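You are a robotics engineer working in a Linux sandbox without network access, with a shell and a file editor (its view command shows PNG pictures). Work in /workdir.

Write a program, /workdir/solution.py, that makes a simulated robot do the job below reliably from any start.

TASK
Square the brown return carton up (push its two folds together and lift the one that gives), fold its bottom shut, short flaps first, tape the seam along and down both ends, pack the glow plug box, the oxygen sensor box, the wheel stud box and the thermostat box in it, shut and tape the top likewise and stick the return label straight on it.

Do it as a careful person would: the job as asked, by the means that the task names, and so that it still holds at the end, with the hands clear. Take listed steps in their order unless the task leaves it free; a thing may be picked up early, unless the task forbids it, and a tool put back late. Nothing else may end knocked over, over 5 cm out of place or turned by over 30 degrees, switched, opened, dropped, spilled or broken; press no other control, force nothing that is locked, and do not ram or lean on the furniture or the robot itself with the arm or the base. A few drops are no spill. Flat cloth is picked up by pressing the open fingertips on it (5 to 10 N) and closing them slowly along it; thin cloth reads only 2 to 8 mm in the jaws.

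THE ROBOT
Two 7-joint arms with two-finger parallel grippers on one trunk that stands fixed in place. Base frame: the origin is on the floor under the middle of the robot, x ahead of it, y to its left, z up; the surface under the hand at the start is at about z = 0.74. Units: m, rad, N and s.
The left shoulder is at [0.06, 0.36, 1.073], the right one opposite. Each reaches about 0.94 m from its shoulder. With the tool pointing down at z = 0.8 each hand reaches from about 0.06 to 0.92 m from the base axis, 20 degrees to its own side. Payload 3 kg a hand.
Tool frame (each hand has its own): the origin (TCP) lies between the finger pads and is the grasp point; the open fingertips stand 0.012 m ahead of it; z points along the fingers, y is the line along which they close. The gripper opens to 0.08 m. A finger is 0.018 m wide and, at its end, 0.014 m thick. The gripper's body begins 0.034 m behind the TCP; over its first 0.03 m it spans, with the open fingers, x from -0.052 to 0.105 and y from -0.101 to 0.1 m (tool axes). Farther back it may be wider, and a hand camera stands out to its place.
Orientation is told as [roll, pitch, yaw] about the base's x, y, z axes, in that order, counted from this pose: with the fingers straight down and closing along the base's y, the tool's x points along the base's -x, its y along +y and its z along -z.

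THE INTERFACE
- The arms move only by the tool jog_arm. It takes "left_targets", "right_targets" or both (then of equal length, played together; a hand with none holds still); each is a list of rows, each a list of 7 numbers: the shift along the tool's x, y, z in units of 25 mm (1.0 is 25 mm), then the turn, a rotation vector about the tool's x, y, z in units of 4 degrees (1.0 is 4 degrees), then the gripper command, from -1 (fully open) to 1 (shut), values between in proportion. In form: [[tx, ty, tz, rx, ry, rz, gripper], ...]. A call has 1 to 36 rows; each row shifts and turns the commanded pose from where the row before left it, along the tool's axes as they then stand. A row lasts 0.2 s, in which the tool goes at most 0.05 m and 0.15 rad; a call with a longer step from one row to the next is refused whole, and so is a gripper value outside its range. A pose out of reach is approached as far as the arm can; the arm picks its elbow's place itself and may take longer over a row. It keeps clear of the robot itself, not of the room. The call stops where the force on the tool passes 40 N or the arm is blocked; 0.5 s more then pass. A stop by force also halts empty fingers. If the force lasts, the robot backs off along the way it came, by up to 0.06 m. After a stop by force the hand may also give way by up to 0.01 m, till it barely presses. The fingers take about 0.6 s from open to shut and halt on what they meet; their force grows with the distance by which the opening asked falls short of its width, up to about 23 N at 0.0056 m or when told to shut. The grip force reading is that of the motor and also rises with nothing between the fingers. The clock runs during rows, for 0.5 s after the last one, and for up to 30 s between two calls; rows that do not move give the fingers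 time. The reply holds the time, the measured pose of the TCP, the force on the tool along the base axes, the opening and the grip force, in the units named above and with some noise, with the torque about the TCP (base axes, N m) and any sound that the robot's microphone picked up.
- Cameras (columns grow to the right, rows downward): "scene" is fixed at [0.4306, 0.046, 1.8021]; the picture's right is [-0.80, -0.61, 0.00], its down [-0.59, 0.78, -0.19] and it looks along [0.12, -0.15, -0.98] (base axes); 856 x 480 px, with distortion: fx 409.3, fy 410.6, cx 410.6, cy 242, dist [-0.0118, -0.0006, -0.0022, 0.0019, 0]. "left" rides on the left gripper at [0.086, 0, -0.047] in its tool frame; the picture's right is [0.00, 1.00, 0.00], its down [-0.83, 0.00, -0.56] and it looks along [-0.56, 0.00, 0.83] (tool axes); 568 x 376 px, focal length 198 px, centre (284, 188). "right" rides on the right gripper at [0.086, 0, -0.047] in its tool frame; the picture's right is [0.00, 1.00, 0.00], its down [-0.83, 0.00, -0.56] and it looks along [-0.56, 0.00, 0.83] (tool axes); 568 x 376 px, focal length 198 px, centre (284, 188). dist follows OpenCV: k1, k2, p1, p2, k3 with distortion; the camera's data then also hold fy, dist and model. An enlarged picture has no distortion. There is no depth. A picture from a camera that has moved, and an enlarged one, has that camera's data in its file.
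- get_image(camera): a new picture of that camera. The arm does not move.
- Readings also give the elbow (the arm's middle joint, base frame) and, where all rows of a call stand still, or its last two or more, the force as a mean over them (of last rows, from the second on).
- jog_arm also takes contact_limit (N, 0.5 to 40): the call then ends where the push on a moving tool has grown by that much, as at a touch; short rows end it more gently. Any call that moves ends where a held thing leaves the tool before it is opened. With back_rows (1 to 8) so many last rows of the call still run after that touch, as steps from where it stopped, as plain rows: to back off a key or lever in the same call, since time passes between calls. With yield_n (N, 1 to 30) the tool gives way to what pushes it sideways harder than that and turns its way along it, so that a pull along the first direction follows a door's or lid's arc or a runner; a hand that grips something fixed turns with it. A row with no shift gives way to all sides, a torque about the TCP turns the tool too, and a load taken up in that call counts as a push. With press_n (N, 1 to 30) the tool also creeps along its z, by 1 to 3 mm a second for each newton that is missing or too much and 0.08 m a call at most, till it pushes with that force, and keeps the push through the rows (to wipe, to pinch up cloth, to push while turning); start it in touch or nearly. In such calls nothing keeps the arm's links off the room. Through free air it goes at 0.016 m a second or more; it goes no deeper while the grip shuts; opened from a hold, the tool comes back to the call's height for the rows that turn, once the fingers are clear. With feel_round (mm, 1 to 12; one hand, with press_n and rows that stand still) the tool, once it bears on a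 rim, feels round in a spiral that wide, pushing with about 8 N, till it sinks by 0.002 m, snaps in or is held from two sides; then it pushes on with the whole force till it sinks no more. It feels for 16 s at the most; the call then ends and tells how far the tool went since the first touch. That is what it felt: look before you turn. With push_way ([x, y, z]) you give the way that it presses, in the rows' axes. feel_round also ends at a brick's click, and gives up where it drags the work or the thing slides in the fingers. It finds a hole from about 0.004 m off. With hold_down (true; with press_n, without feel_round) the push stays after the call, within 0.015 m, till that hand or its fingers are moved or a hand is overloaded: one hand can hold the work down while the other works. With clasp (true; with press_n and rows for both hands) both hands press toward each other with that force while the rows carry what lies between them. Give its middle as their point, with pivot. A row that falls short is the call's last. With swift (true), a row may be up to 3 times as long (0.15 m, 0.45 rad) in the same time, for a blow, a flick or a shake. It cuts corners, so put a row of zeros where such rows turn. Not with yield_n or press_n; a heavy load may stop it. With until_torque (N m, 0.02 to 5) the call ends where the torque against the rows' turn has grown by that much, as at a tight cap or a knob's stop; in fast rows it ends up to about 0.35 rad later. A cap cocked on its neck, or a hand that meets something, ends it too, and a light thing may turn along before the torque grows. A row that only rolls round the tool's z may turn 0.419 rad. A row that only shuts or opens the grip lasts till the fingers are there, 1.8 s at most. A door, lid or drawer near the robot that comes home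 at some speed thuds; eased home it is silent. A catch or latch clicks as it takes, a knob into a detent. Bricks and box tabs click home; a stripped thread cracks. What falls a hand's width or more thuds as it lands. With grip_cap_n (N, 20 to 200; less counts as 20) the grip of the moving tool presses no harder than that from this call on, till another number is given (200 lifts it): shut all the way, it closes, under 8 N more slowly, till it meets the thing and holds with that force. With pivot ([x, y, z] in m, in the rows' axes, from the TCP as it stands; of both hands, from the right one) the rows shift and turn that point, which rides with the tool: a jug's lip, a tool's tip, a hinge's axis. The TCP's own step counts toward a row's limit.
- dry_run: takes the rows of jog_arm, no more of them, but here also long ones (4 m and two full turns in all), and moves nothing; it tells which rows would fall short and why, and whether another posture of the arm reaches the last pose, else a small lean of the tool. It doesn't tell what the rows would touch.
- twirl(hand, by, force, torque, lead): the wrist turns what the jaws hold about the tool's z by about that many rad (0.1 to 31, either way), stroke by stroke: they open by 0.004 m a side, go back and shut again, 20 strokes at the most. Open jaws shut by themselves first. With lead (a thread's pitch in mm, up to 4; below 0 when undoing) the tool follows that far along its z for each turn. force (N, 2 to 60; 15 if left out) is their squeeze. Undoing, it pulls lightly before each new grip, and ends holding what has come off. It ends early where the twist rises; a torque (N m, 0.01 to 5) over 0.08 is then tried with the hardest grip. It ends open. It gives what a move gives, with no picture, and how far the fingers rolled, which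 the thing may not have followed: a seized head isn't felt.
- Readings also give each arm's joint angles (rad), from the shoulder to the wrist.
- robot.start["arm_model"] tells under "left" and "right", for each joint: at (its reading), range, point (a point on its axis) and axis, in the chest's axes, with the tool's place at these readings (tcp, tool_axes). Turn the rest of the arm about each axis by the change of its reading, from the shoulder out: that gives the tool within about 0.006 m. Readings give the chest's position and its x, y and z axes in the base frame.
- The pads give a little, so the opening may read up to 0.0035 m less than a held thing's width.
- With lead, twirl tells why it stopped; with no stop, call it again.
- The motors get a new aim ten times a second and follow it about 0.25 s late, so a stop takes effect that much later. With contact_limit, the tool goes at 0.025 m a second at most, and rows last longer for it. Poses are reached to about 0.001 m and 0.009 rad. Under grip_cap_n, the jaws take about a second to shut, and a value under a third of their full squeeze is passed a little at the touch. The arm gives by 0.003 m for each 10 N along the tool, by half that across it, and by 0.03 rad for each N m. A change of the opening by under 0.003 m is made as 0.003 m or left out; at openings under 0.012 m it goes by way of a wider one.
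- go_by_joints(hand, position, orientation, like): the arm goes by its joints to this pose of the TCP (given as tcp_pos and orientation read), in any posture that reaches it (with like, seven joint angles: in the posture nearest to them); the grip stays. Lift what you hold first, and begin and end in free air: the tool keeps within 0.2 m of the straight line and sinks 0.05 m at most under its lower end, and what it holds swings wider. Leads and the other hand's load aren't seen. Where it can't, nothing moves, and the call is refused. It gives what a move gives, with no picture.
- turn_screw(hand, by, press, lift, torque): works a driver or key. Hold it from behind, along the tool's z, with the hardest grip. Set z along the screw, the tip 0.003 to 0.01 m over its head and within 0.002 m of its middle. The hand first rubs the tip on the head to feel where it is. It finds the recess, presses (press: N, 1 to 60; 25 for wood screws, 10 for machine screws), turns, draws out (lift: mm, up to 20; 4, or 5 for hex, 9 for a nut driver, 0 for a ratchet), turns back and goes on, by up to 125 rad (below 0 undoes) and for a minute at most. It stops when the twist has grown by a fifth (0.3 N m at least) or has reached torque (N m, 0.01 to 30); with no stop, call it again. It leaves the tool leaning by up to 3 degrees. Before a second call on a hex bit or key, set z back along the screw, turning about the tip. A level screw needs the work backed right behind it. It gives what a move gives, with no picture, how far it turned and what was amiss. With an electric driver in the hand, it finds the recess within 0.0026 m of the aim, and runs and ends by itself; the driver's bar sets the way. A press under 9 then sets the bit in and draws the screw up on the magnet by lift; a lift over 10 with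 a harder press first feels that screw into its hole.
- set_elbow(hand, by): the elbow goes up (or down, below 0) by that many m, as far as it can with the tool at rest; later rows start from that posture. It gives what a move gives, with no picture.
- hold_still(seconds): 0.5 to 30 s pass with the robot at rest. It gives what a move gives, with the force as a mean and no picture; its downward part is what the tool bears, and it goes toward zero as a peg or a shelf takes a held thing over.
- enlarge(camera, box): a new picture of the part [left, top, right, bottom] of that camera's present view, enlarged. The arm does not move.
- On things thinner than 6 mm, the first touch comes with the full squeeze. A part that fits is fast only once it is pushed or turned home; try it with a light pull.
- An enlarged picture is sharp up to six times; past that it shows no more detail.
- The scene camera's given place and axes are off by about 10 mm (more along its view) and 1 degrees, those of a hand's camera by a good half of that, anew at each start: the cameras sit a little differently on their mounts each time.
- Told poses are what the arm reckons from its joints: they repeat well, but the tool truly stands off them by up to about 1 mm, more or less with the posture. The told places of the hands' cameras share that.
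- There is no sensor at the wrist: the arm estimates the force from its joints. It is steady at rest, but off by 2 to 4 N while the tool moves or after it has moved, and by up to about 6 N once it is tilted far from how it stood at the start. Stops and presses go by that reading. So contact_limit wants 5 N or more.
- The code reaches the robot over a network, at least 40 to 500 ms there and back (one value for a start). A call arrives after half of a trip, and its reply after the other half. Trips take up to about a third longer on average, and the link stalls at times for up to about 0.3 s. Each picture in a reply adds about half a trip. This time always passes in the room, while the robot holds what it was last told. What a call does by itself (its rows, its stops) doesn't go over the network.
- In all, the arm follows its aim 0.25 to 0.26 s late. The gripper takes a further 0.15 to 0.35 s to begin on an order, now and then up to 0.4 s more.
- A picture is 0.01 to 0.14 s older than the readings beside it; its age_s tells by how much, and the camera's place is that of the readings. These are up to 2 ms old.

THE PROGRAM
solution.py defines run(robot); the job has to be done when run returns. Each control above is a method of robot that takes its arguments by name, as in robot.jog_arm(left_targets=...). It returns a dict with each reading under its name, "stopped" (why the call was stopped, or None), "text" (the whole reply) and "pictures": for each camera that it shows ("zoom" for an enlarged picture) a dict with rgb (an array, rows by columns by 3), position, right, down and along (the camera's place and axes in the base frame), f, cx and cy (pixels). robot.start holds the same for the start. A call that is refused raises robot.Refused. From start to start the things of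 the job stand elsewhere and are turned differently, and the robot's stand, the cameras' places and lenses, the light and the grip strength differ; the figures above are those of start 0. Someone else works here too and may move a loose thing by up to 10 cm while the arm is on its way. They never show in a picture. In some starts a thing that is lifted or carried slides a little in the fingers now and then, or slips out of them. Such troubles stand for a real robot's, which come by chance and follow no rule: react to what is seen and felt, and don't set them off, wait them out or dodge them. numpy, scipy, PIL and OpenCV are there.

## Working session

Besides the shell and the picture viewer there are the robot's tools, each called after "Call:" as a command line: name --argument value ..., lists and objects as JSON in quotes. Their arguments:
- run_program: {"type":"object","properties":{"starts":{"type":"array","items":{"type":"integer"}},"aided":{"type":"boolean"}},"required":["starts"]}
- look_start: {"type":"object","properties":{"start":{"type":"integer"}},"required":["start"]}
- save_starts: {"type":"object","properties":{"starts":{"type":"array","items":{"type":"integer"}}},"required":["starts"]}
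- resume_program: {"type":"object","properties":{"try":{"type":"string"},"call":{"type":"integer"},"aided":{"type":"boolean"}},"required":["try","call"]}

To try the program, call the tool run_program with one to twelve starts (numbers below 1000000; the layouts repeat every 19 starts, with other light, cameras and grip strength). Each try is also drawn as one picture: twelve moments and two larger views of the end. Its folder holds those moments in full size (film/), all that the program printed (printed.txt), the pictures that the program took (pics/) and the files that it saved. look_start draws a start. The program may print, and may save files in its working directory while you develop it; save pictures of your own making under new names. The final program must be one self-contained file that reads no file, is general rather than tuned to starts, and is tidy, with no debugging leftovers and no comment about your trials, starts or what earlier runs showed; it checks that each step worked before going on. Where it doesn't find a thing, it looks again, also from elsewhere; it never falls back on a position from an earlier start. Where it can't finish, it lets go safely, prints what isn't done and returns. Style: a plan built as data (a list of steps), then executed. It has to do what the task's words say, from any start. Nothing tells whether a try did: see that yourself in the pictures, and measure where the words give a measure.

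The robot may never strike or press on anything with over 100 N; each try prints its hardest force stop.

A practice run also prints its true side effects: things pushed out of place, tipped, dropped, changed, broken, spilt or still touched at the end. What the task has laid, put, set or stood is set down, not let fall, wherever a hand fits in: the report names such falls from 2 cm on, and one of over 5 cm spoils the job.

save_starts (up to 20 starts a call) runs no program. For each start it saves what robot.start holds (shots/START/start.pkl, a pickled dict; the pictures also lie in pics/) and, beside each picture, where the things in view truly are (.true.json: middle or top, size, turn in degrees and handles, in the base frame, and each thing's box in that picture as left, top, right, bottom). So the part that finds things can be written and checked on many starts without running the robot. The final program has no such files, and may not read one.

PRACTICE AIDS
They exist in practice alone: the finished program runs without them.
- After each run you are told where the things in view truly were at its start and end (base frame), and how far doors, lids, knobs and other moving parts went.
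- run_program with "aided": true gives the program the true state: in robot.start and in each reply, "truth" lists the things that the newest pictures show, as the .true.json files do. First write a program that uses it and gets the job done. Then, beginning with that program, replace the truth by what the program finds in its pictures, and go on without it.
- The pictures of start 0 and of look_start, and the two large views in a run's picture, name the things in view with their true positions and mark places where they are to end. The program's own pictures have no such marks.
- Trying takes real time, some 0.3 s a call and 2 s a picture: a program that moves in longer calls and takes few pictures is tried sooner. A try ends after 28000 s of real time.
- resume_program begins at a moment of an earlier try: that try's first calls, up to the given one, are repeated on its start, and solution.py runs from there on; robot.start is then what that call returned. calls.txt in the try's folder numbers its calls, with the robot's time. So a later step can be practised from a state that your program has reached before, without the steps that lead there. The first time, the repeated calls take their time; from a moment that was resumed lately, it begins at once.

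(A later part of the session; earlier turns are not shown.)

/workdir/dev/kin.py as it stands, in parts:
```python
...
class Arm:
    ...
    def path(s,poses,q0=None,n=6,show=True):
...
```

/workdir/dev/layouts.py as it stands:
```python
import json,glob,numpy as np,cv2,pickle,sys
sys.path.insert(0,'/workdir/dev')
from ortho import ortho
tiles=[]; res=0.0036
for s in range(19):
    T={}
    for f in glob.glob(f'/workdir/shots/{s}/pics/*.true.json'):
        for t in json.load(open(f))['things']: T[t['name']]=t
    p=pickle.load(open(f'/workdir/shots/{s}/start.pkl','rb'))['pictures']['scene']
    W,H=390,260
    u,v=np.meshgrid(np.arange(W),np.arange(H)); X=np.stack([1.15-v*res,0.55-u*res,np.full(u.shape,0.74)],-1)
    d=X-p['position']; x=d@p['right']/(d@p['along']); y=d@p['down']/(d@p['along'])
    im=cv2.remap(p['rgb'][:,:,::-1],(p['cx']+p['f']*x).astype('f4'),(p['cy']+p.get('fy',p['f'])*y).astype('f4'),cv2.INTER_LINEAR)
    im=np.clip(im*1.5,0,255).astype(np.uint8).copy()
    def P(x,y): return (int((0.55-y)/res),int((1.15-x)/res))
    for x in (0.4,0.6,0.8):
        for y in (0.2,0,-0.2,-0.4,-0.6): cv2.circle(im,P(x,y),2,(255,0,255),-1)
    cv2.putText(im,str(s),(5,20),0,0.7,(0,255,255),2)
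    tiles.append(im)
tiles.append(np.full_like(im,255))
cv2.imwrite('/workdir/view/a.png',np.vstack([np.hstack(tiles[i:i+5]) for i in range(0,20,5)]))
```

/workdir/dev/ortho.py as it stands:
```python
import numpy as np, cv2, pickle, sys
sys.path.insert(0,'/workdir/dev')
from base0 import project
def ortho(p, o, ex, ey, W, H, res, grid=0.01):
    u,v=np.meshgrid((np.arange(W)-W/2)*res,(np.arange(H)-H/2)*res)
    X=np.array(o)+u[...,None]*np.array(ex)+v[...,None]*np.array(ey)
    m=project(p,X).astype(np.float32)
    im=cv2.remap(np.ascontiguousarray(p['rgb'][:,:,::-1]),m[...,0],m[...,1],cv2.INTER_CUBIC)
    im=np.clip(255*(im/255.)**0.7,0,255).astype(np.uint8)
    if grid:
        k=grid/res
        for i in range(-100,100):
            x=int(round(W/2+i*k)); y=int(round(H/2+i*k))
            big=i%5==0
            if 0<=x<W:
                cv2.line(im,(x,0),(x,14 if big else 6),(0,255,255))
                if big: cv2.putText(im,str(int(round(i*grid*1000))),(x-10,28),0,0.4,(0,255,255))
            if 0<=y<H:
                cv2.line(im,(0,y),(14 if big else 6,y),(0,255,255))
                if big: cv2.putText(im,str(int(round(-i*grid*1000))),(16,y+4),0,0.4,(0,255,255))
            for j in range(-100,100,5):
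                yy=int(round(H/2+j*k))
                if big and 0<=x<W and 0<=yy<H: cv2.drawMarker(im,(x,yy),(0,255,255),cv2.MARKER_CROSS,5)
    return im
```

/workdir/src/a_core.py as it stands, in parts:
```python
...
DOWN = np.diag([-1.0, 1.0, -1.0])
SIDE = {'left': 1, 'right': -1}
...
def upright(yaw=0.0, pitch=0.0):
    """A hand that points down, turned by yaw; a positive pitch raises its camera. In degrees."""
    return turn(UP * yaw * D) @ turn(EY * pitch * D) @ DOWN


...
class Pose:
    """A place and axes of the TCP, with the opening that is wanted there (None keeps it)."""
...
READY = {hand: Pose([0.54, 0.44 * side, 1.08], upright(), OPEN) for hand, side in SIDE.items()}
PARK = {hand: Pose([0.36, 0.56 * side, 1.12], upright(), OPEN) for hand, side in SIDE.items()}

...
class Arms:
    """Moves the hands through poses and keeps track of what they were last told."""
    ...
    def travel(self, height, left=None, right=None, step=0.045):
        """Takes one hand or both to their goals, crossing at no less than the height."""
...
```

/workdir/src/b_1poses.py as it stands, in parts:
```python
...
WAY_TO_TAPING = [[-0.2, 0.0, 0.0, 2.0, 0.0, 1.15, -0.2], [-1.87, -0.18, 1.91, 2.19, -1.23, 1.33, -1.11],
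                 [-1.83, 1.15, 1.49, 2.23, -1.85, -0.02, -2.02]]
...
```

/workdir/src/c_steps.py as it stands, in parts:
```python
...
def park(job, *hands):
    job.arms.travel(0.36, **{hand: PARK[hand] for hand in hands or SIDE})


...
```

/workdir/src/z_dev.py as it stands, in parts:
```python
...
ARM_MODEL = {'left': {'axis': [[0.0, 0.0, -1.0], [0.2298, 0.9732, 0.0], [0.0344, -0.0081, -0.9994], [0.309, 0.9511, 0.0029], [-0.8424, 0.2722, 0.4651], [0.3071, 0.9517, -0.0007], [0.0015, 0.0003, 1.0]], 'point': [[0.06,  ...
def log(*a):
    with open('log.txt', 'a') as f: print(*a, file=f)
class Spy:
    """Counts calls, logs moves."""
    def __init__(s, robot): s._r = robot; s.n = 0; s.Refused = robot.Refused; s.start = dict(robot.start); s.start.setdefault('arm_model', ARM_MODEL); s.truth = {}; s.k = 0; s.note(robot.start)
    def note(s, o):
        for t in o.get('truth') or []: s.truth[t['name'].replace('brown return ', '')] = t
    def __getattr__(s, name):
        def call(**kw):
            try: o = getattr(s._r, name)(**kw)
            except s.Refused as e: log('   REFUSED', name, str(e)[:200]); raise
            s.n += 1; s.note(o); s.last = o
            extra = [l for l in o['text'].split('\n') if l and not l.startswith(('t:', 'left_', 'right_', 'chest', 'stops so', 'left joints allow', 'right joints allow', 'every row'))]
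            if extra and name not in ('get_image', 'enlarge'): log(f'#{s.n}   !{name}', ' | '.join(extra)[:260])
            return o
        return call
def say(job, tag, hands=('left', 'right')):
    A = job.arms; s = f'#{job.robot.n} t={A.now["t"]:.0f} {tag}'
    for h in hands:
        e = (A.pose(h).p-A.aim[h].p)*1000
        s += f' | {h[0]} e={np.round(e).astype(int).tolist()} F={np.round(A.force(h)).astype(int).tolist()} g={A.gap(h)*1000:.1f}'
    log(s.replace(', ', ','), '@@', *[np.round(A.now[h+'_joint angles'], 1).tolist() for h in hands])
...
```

View /workdir/runs/066_start12/film.png

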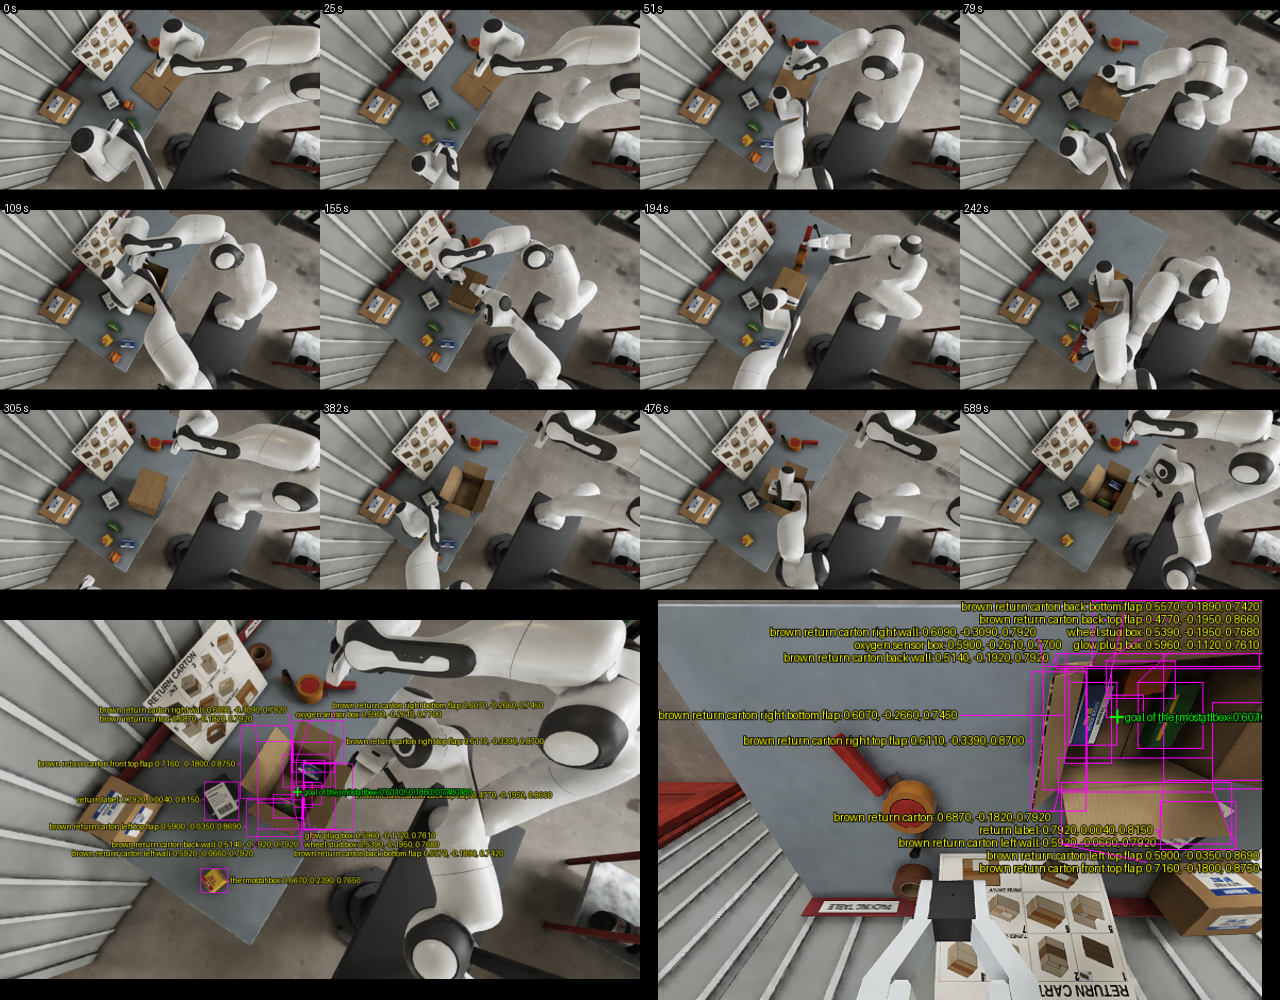

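```bash
cd /workdir
python3 dev/layouts.py; python3 - <<'E'
import pickle,numpy as np
np.set_printoptions(precision=2,suppress=True)
for s in range(19):
    S=pickle.load(open(f'/workdir/shots/{s}/start.pkl','rb')); p=S['pictures']['scene']
    print(s,p['position'],p['along'],p['right'],p['f'],p['dist'],np.round(S['chest position'],3),S['pictures']['left']['f'],np.round(S['left_tcp_pos'],2),np.round(S['right_tcp_pos'],2))
E
```

```text
0 [0.43 0.05 1.8 ] [ 0.12 -0.15 -0.98] [-0.8  -0.61  0.  ] 409.3 [-0.01 -0.   -0.    0.    0.  ] [-0.   -0.    1.07] 197.7 [0.53 0.19 1.01] [ 0.56 -0.35  1.  ]
1 [0.47 0.22 1.78] [ 0.15 -0.21 -0.97] [-0.82 -0.57  0.  ] 393.8 [-0.01 -0.   -0.    0.    0.  ] [-0.    0.    1.07] 197.7 [0.53 0.31 1.03] [ 0.63 -0.19  1.02]
2 [0.25 0.3  2.14] [ 0.23 -0.21 -0.95] [-0.68 -0.73  0.  ] 653.6 [-0.01 -0.   -0.    0.    0.  ] [ 0.   -0.    1.07] 197.7 [0.52 0.28 1.01] [ 0.66 -0.19  1.08]
3 [0.01 0.43 1.99] [ 0.43 -0.38 -0.82] [-0.67 -0.74  0.  ] 653.6 [-0.01 -0.   -0.    0.    0.  ] [ 0.   -0.    1.07] 197.7 [0.56 0.14 0.99] [ 0.51 -0.3   1.08]
4 [ 0.29 -0.04  1.77] [ 0.37 -0.09 -0.93] [-0.25 -0.97  0.  ] 550.1 [-0.01 -0.   -0.    0.    0.  ] [ 0.   -0.    1.07] 197.7 [0.52 0.15 1.  ] [ 0.56 -0.35  1.07]
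5 [ 0.36 -0.04  1.76] [ 0.27 -0.07 -0.96] [-0.26 -0.96  0.  ] 451.7 [-0.01 -0.   -0.    0.    0.  ] [-0.   -0.    1.07] 197.7 [0.67 0.13 1.06] [ 0.61 -0.3   1.03]
6 [0.27 0.16 1.76] [ 0.1  -0.28 -0.96] [-0.94 -0.34  0.  ] 451.7 [-0.01 -0.   -0.    0.    0.  ] [0.   0.   1.07] 197.7 [0.67 0.16 1.09] [ 0.55 -0.38  1.03]
7 [0.14 0.16 2.09] [ 0.27 -0.14 -0.95] [-0.45 -0.89  0.  ] 588.1 [-0.01 -0.   -0.    0.    0.  ] [-0.   -0.    1.07] 197.7 [0.63 0.23 1.02] [ 0.46 -0.28  1.05]
8 [ 0.58 -0.37  1.8 ] [ 0.11  0.27 -0.96] [ 0.93 -0.37  0.  ] 581.6 [-0.01 -0.   -0.    0.    0.  ] [-0.    0.    1.07] 197.7 [0.61 0.19 1.08] [ 0.5  -0.27  1.04]
9 [0.22 0.31 2.07] [ 0.32 -0.27 -0.91] [-0.64 -0.76  0.  ] 653.6 [-0.01 -0.   -0.    0.    0.  ] [-0.    0.    1.07] 197.7 [0.54 0.31 1.06] [ 0.51 -0.14  1.04]
10 [ 0.51 -0.06  1.8 ] [ 0.2  -0.02 -0.98] [-0.11 -0.99  0.  ] 591.3 [-0.01 -0.   -0.    0.    0.  ] [-0.    0.    1.07] 197.7 [0.65 0.25 1.04] [ 0.61 -0.29  1.08]
11 [ 0.19 -0.06  1.78] [ 0.3   0.02 -0.95] [ 0.07 -1.    0.  ] 516.6 [-0.01 -0.   -0.    0.    0.  ] [-0.    0.    1.07] 197.7 [0.58 0.2  1.06] [ 0.6  -0.29  1.03]
12 [0.39 0.1  1.78] [ 0.15 -0.25 -0.96] [-0.86 -0.51  0.  ] 386.9 [-0.01 -0.   -0.    0.    0.  ] [0.   0.   1.07] 197.7 [0.57 0.19 1.08] [ 0.55 -0.29  1.07]
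13 [ 0.51 -0.28  1.8 ] [ 0.15  0.19 -0.97] [ 0.79 -0.62  0.  ] 653.6 [-0.01 -0.   -0.    0.    0.  ] [-0.    0.    1.07] 197.7 [0.63 0.23 1.06] [ 0.5  -0.16  1.01]
14 [0.42 0.1  1.81] [ 0.15 -0.08 -0.99] [-0.48 -0.88  0.  ] 401.4 [-0.01 -0.   -0.    0.    0.  ] [ 0.   -0.    1.07] 197.7 [0.46 0.22 0.99] [ 0.64 -0.21  0.99]
15 [0.28 0.01 1.92] [ 0.24 -0.14 -0.96] [-0.51 -0.86  0.  ] 524.1 [-0.01 -0.   -0.    0.    0.  ] [-0.    0.    1.07] 197.7 [0.43 0.55 1.06] [ 0.47 -0.4   1.07]
16 [0.53 0.14 1.76] [ 0.06 -0.25 -0.97] [-0.97 -0.24  0.  ] 466.2 [-0.01 -0.   -0.    0.    0.  ] [-0.   -0.    1.07] 197.7 [0.52 0.19 1.01] [ 0.59 -0.26  1.05]
17 [0.28 0.14 1.93] [ 0.27 -0.29 -0.92] [-0.73 -0.68  0.  ] 541.3 [-0.01 -0.   -0.    0.    0.  ] [-0.    0.    1.07] 197.7 [0.41 0.59 1.07] [ 0.61 -0.32  0.99]
18 [ 0.44 -0.06  1.8 ] [ 0.24  0.01 -0.97] [ 0.02 -1.    0.  ] 653.6 [-0.01 -0.   -0.    0.    0.  ] [-0.    0.    1.07] 197.7 [0.49 0.19 0.99] [ 0.6  -0.34  1.05]
```

View /workdir/view/a.png

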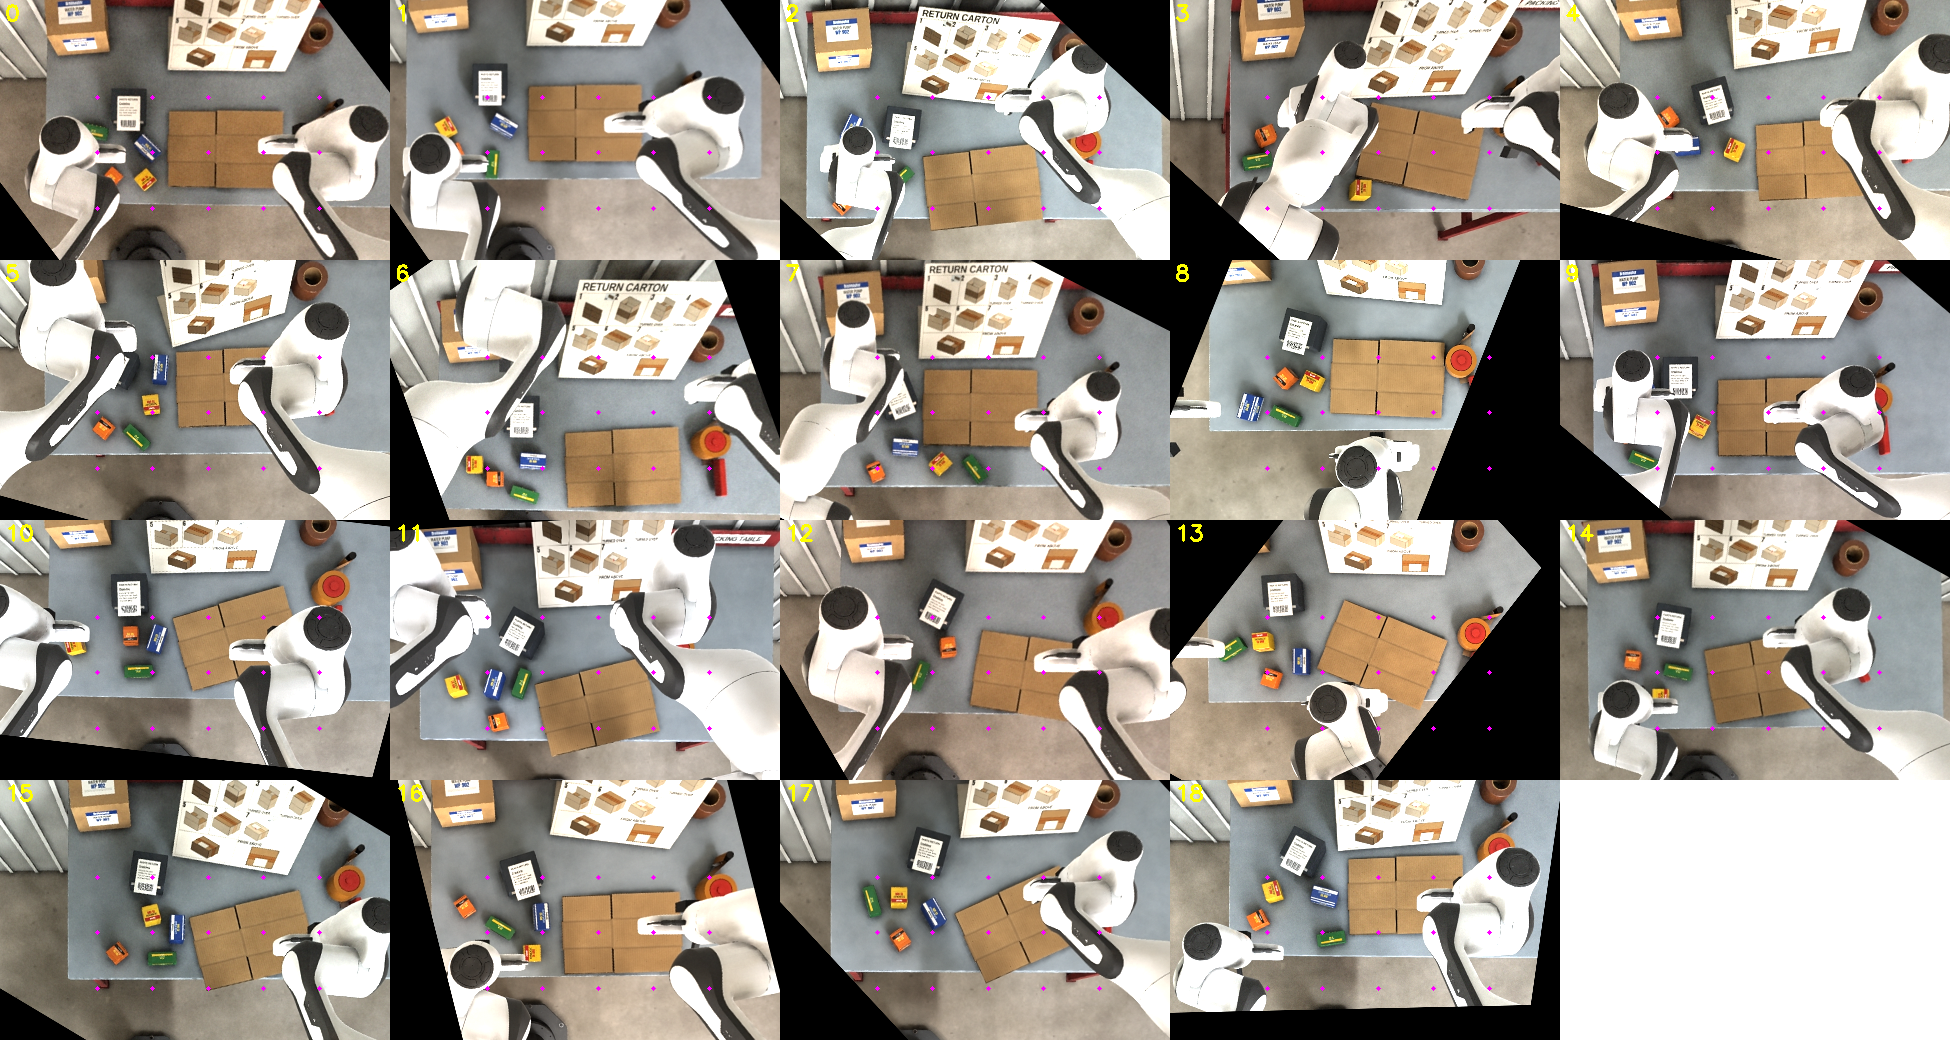

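```bash
cd /workdir; python3 - <<'E'
import cv2,numpy as np,pickle
ims=[]
for s in (0,2,3,4,6,7,15,16,18):
    p=pickle.load(open(f'/workdir/shots/{s}/start.pkl','rb'))['pictures']['scene']
    im=p['rgb'][:,:,::-1].copy()
    def P(X):
        d=np.array(X)-p['position']; return (int(p['cx']+p['f']*(d@p['right'])/(d@p['along'])),int(p['cy']+p['f']*(d@p['down'])/(d@p['along'])))
    for y in (0.6,0.8,1.0,-1.0,-1.4):
        cv2.line(im,P([-0.2,y,0]),P([1.2,y,0]),(255,0,255),1); cv2.putText(im,str(y),P([0.5,y,0]),0,0.7,(0,255,255),2)
    cv2.putText(im,str(s),(5,30),0,1,(0,255,0),2); ims.append(cv2.resize(im,(570,320),interpolation=cv2.INTER_AREA))
cv2.imwrite('view/a.png',np.vstack([np.hstack(ims[i:i+3]) for i in (0,3,6)]))
E
```

```text
(no output)
```

View /workdir/view/a.png

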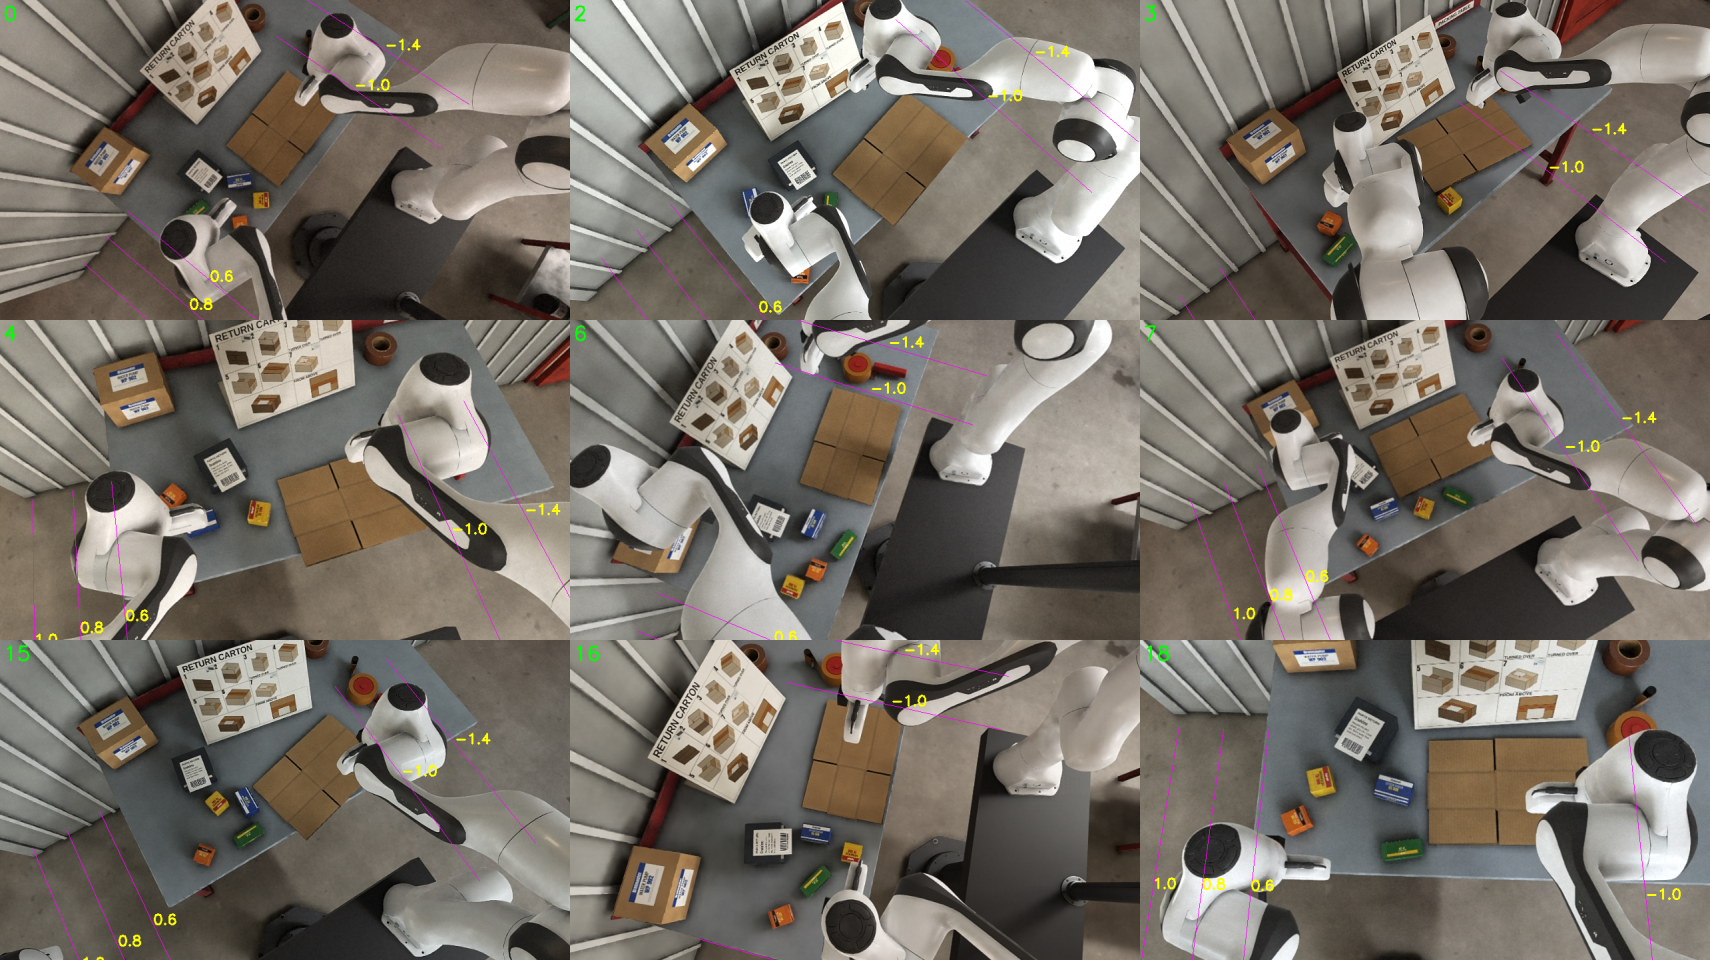

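```bash
cd /workdir/src; sed -i 's/PARK = {hand: Pose(\[0.36, 0.56 \* side, 1.12\]/PARK = {hand: Pose([0.31, 0.54 * side, 1.09]/' a_core.py
python3 - <<'E'
s=open('z_dev.py').read()
s=s.replace("s.n += 1; s.note(o); s.last = o\n","""s.n += 1; s.note(o); s.last = o
            if name in ('get_image', 'enlarge') and KEEP:
                d = {k: v for k, v in o.items() if k != 'pictures'}; (p,) = o['pictures'].values(); d['pic'] = dict(p, rgb=cv2.imencode('.png', p['rgb'])[1]); d['kw'] = kw; d['all'] = dict(s.truth); d['tag'] = s.tag
                pickle.dump(d, open(f'p{s.n:04d}.pkl', 'wb'))
""")
s=s.replace("s.k = 0;","s.k = 0; s.tag = '';").replace("def log(*a):","KEEP = True\ndef log(*a):")
open('z_dev.py','w').write(s)
E
cat > t2.py <<'E'
def zoomat(job, at, size):
    p = job.robot.start['pictures']['scene']
    d = at-p['position']; z = d@p['along']; u, v = p['cx']+p['f']*(d@p['right'])/z, p['cy']+p['f']*(d@p['down'])/z; half = p['f']*size/2/z; H, W = p['rgb'].shape[:2]
    o = job.robot.enlarge(camera='scene', box=[int(x) for x in (max(0, u-half), max(0, v-half), min(W, u+half), min(H, v+half))]); q = o['pictures']['zoom']
    log(o['text'][:200].replace('\n', ' '), q['rgb'].shape, {k: v for k, v in q.items() if k != 'rgb'})
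def script(job):
    A, R = job.arms, job.robot
    park(job)
    R.get_image(camera='scene'); R.get_image(camera='left'); R.enlarge(camera='left', box=[134, 170, 434, 376])
    for pitch, yaw, gap in ((-65, 0, 0.08), (-65, 40, 0.0)):
        ps = {h: Pose([0.58, -0.15+0.3*s, 0.92], upright(-s*yaw, pitch), gap) for h, s in SIDE.items()}
        A.travel(0.25, **ps); say(job, 'cal')
        for h in SIDE: zoomat(job, ps[h].p, 0.2)
    R.enlarge(camera='left', box=[134, 170, 434, 376])
    try: R.enlarge(camera='scene', box=[-50, -50, 200, 200])
    except Exception as e: pass
E
./B t2.py
```

```text
(no output)
```

Call:
run_program --starts '[22]' --aided true

```text
start 22: the program ran to its end; ended at 21 s after 16 calls; force stops 0; side effects: none; picture: runs/068_start22/film.png
truly, at the start (base frame, m): brown return carton middle [0.626, -0.242, 0.742], turned -102.0 degrees; glow plug box middle [0.566, 0.254, 0.754], turned -81.0 degrees; brown return carton inside top [0.582, -0.233, 0.828], turned -102.0 degrees; oxygen sensor box middle [0.479, 0.053, 0.762], turned -77.0 degrees; wheel stud box middle [0.653, 0.225, 0.76], turned 23.0 degrees; thermostat box middle [0.46, -0.106, 0.765], turned -2.0 degrees; return label middle [0.638, 0.034, 0.815], turned -74.0 degrees; label feeder middle [0.663, 0.042, 0.777], turned -74.0 degrees; brown return carton back bottom flap middle [0.498, -0.389, 0.752], turned to 0.0 degrees (shut 90.0, open 0.0); brown return carton front bottom flap middle [0.534, -0.223, 0.742], turned to 0.0 degrees (shut 90.0, open 0.0); brown return carton left bottom flap middle [0.545, -0.189, 0.749], turned to 0.0 degrees (shut 90.0, open 0.0); brown return carton back wall middle [0.59, -0.408, 0.752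], turned to 178.0 degrees (shut 90.0, open 0.0); brown return carton left wall middle [0.633, -0.208, 0.749], turned to 2.0 degrees (shut 90.0, open 0.0); brown return carton back top flap middle [0.681, -0.428, 0.752], turned to 0.0 degrees (shut 90.0, open 0.0); brown return carton front top flap middle [0.717, -0.262, 0.742], turned to 0.0 degrees (shut 90.0, open 0.0); brown return carton left top flap middle [0.721, -0.227, 0.749], turned to 0.0 degrees (shut 90.0, open 0.0)
truly, at the end (base frame, m): brown return carton middle [0.626, -0.242, 0.742], turned -102.0 degrees; glow plug box middle [0.566, 0.254, 0.754], turned -81.0 degrees; brown return carton inside top [0.582, -0.233, 0.828], turned -102.0 degrees; oxygen sensor box middle [0.479, 0.053, 0.762], turned -77.0 degrees; wheel stud box middle [0.653, 0.225, 0.76], turned 23.0 degrees; thermostat box middle [0.46, -0.106, 0.765], turned -2.0 degrees; return label middle [0.638, 0.034, 0.815], turned -74.0 degrees; brown return carton back wall middle [0.59, -0.408, 0.752], turned to 178.0 degrees (shut 90.0, open 0.0); brown return carton back bottom flap middle [0.498, -0.389, 0.752], turned to 0.0 degrees (shut 90.0, open 0.0); brown return carton back top flap middle [0.681, -0.428, 0.752], turned to 0.0 degrees (shut 90.0, open 0.0); label feeder middle [0.663, 0.042, 0.777], turned -74.0 degrees; red tape gun middle [0.681, -0.662, 0.769], turned 28.0 degrees; brown return carton front bottom flap middle [0.534, -0.223, 0.742], turned to 0.0 degrees (shut 90.0, open 0.0); brown return carton front top flap middle [0.717, -0.262, 0.742], turned to 0.0 degrees (shut 90.0, open 0.0); brown return carton left wall middle [0.633, -0.208, 0.749], turned to 2.0 degrees (shut 90.0, open 0.0); brown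 return carton left bottom flap middle [0.545, -0.189, 0.749], turned to 0.0 degrees (shut 90.0, open 0.0)
truly, parts that move: brown return carton back bottom flap turns from 90 (shut) to 0 (open) degrees: 0 at the start, 0 to 0 on the way, 0 at the end; brown return carton front bottom flap turns from 90 (shut) to 0 (open) degrees: 0 at the start, 0 to 0 on the way, 0 at the end; brown return carton left bottom flap turns from 90 (shut) to 0 (open) degrees: 0 at the start, 0 to 0 on the way, 0 at the end; brown return carton back wall turns from 90 (shut) to 0 (open) degrees: 178 at the start, 178 to 178 on the way, 178 at the end; brown return carton left wall turns from 90 (shut) to 0 (open) degrees: 2 at the start, 2 to 2 on the way, 2 at the end; brown return carton back top flap turns from 90 (shut) to 0 (open) degrees: 0 at the start, 0 to 0 on the way, 0 at the end; brown return carton front top flap turns from 90 (shut) to 0 (open) degrees: 0 at the start, 0 to 0 on the way, 0 at the end; brown return carton left top flap turns from 90 (shut) to 0 (open) degrees: 0 at the start, 0 to 0 on the way, 0 at the end
```

```bash
cd /workdir; dev/L -v | cut -c1-520; cat >> off/lib.py <<'E'
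def load(f):
    d=pickle.load(open(f,'rb')); d['pic']['rgb']=cv2.imdecode(d['pic']['rgb'],1); return d
def pics(run): return [load(f) for f in sorted(glob.glob(f'/workdir/runs/{run}*/p0*.pkl'))]
def mont(ims,cols,w,h=None,name='a'):
    h=h or w; out=[]
    for im in ims:
        if im.ndim==2: im=np.dstack([im]*3)
        s=min(w/im.shape[1],h/im.shape[0]); r=cv2.resize(im,(int(im.shape[1]*s),int(im.shape[0]*s)),interpolation=cv2.INTER_AREA); t=np.zeros((h,w,3),'u1'); t[:r.shape[0],:r.shape[1]]=r; out.append(t)
    while len(out)%cols: out.append(out[0]*0)
    cv2.imwrite(f'/workdir/view/{name}.png',np.vstack([np.hstack(out[i:i+cols]) for i in range(0,len(out),cols)])[:,:,::-1])
def tcp(d,hand): return Pose(d[hand+'_tcp_pos'],Rotation.from_euler('xyz',d[hand+'_orientation']).as_matrix()@DOWN)
E
cd off; python3 -c "
from lib import *
P=pics('068'); print([p['pic']['rgb'].shape for p in P]); mont([p['pic']['rgb'] for p in P[:8]],4,450,340)"
```

```text
#8 t=14 cal | l e=[0,1,0] F=[0,-1,1] g=79.9 | r e=[-1,0,0] F=[2,2,2] g=79.9 @@ [-1.1, -1.5, 1.8, 2.3, 2.7, 0.3, -1.1] [-1.8, -0.7, 1.8, 2.6, 2.8, 0.9, -2.3]
4.33 times; it has an f, cx and cy of its own (479, 856, 3) {'position': array([0.3233, 0.1004, 1.826 ]), 'right': array([-0.7973, -0.6035,  0.    ]), 'down': array([-0.5729,  0.7569, -0.3145]), 'along': array([ 0.1898, -0.2508, -0.9493]), 'f': 2135.5, 'cx': 991.8, 'cy': -177.3, 'age_s': 0.032}
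5.11 times; it has an f, cx and cy of its own (479, 856, 3) {'position': array([0.3233, 0.1004, 1.826 ]), 'right': array([-0.7973, -0.6035,  0.    ]), 'down': array([-0.5729,  0.7569, -0.3145]), 'along': array([ 0.1898, -0.2508, -0.9493]), 'f': 2522.4, 'cx': 124.9, 'cy': 911.2, 'age_s': 0.041}
#12 t=19 cal | l e=[-1,0,0] F=[0,0,1] g=0.0 | r e=[-1,0,0] F=[-2,0,2] g=0.0 @@ [-1.3, -1.3, 1.7, 2.6, 2.8, 1.2, -1.8] [-2.4, -0.5, 1.9, 2.5, 1.9, 1.4, -2.5]
4.33 times; it has an f, cx and cy of its own (479, 856, 3) {'position': array([0.3233, 0.1004, 1.826 ]), 'right': array([-0.7973, -0.6035,  0.    ]), 'down': array([-0.5729,  0.7569, -0.3145]), 'along': array([ 0.1898, -0.2508, -0.9493]), 'f': 2135.5, 'cx': 991.8, 'cy': -177.3, 'age_s': 0.032}
5.11 times; it has an f, cx and cy of its own (479, 856, 3) {'position': array([0.3233, 0.1004, 1.826 ]), 'right': array([-0.7973, -0.6035,  0.    ]), 'down': array([-0.5729,  0.7569, -0.3145]), 'along': array([ 0.1898, -0.2508, -0.9493]), 'f': 2522.4, 'cx': 124.9, 'cy': 911.2, 'age_s': 0.051}
   REFUSED enlarge -50 is not a number from 0 to 856
END 15
offset 0 (068_start22)
[(480, 856, 3), (376, 568, 3), (376, 568, 3), (479, 856, 3), (479, 856, 3), (479, 856, 3), (479, 856, 3), (376, 568, 3)]
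```

View /workdir/view/a.png

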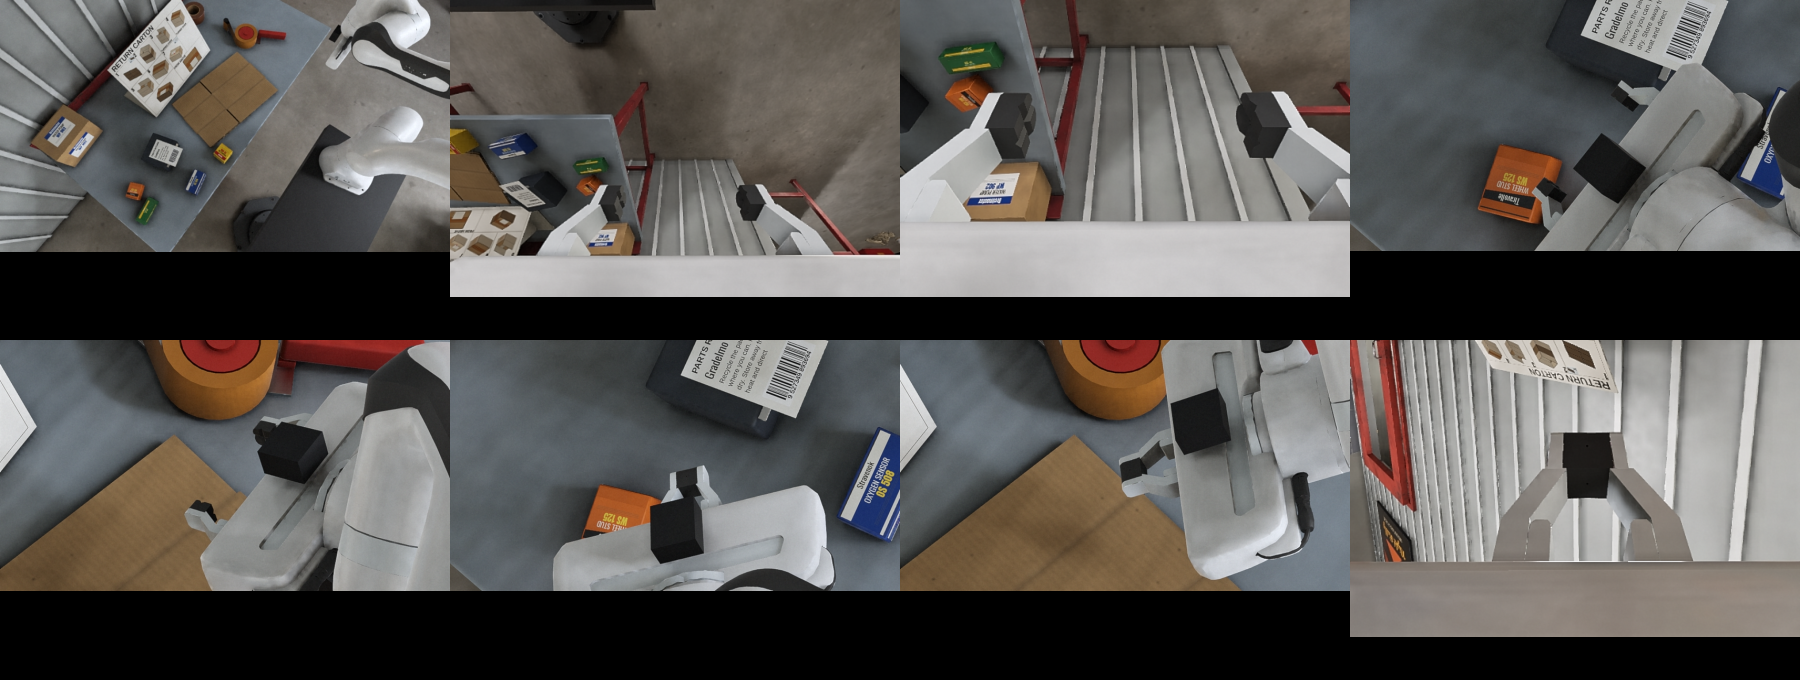

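```bash
cd /workdir/off; cat > a6.py <<'E'
from lib import *
sys.path.insert(0,'/workdir/dev')
from ortho import ortho
P=pics('068'); ims=[]
for i,h,face in ((2,'left',1),(7,'left',1),(4,'right',-1),(6,'right',-1)):
    d=P[i]; t=tcp(d,h)
    ims.append(ortho(d['pic'],t.p+t.R[:,0]*0.009*face,t.R[:,1],-t.R[:,2],900,450,0.0002)[:,:,::-1])
mont(ims,2,900,450)
E
python3 a6.py
```

```text
Traceback (most recent call last):
  File "/workdir/off/a6.py", line 6, in <module>
    d=P[i]; t=tcp(d,h)
              ~~~^^^^^
  File "/workdir/off/lib.py", line 38, in tcp
    def tcp(d,hand): return Pose(d[hand+'_tcp_pos'],Rotation.from_euler('xyz',d[hand+'_orientation']).as_matrix()@DOWN)
                                 ~^^^^^^^^^^^^^^^^^
KeyError: 'left_tcp_pos'
```

View /workdir/view/a.png

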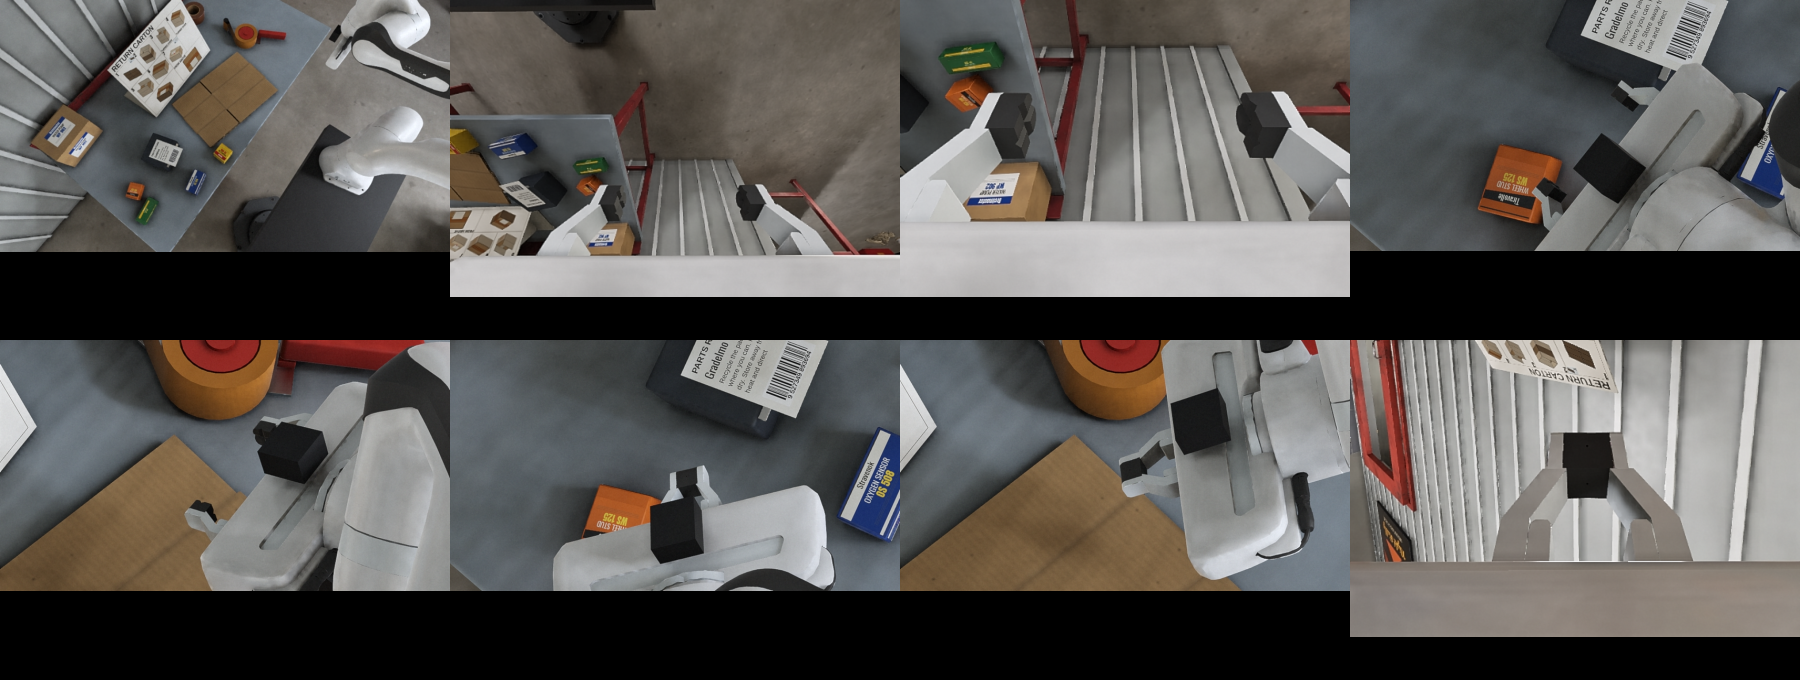

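```bash
cd /workdir/src; python3 - <<'E'
s=open('z_dev.py').read()
s=s.replace("d = {k: v for k, v in o.items() if k != 'pictures'};","d = {k: v for k, v in {**s.read, **o}.items() if k != 'pictures'};")
s=s.replace("s.n += 1; s.note(o); s.last = o\n","s.n += 1; s.note(o); s.last = o\n            if 'left_tcp_pos' in o: s.read = o\n")
s=s.replace("s.k = 0;","s.k = 0; s.read = {};")
open('z_dev.py','w').write(s)
E
cd ../off; cat > a6.py <<'E'
from lib import *
sys.path.insert(0,'/workdir/dev')
from ortho import ortho
P=pics('068'); ims=[]
for i,t,face in ((2,PARK['left'],1),(7,Pose([0.58,0.15,0.92],upright(-40,-65)),1),(4,Pose([0.58,-0.45,0.92],upright(0,-65)),-1),(6,Pose([0.58,-0.45,0.92],upright(40,-65)),-1)):
    d=P[i]
    ims.append(ortho(d['pic'],t.p+t.R[:,0]*0.009*face,t.R[:,1],-t.R[:,2],700,350,0.0002)[:,:,::-1])
mont(ims,2,700,350)
E
python3 a6.py
```

```text
(no output)
```

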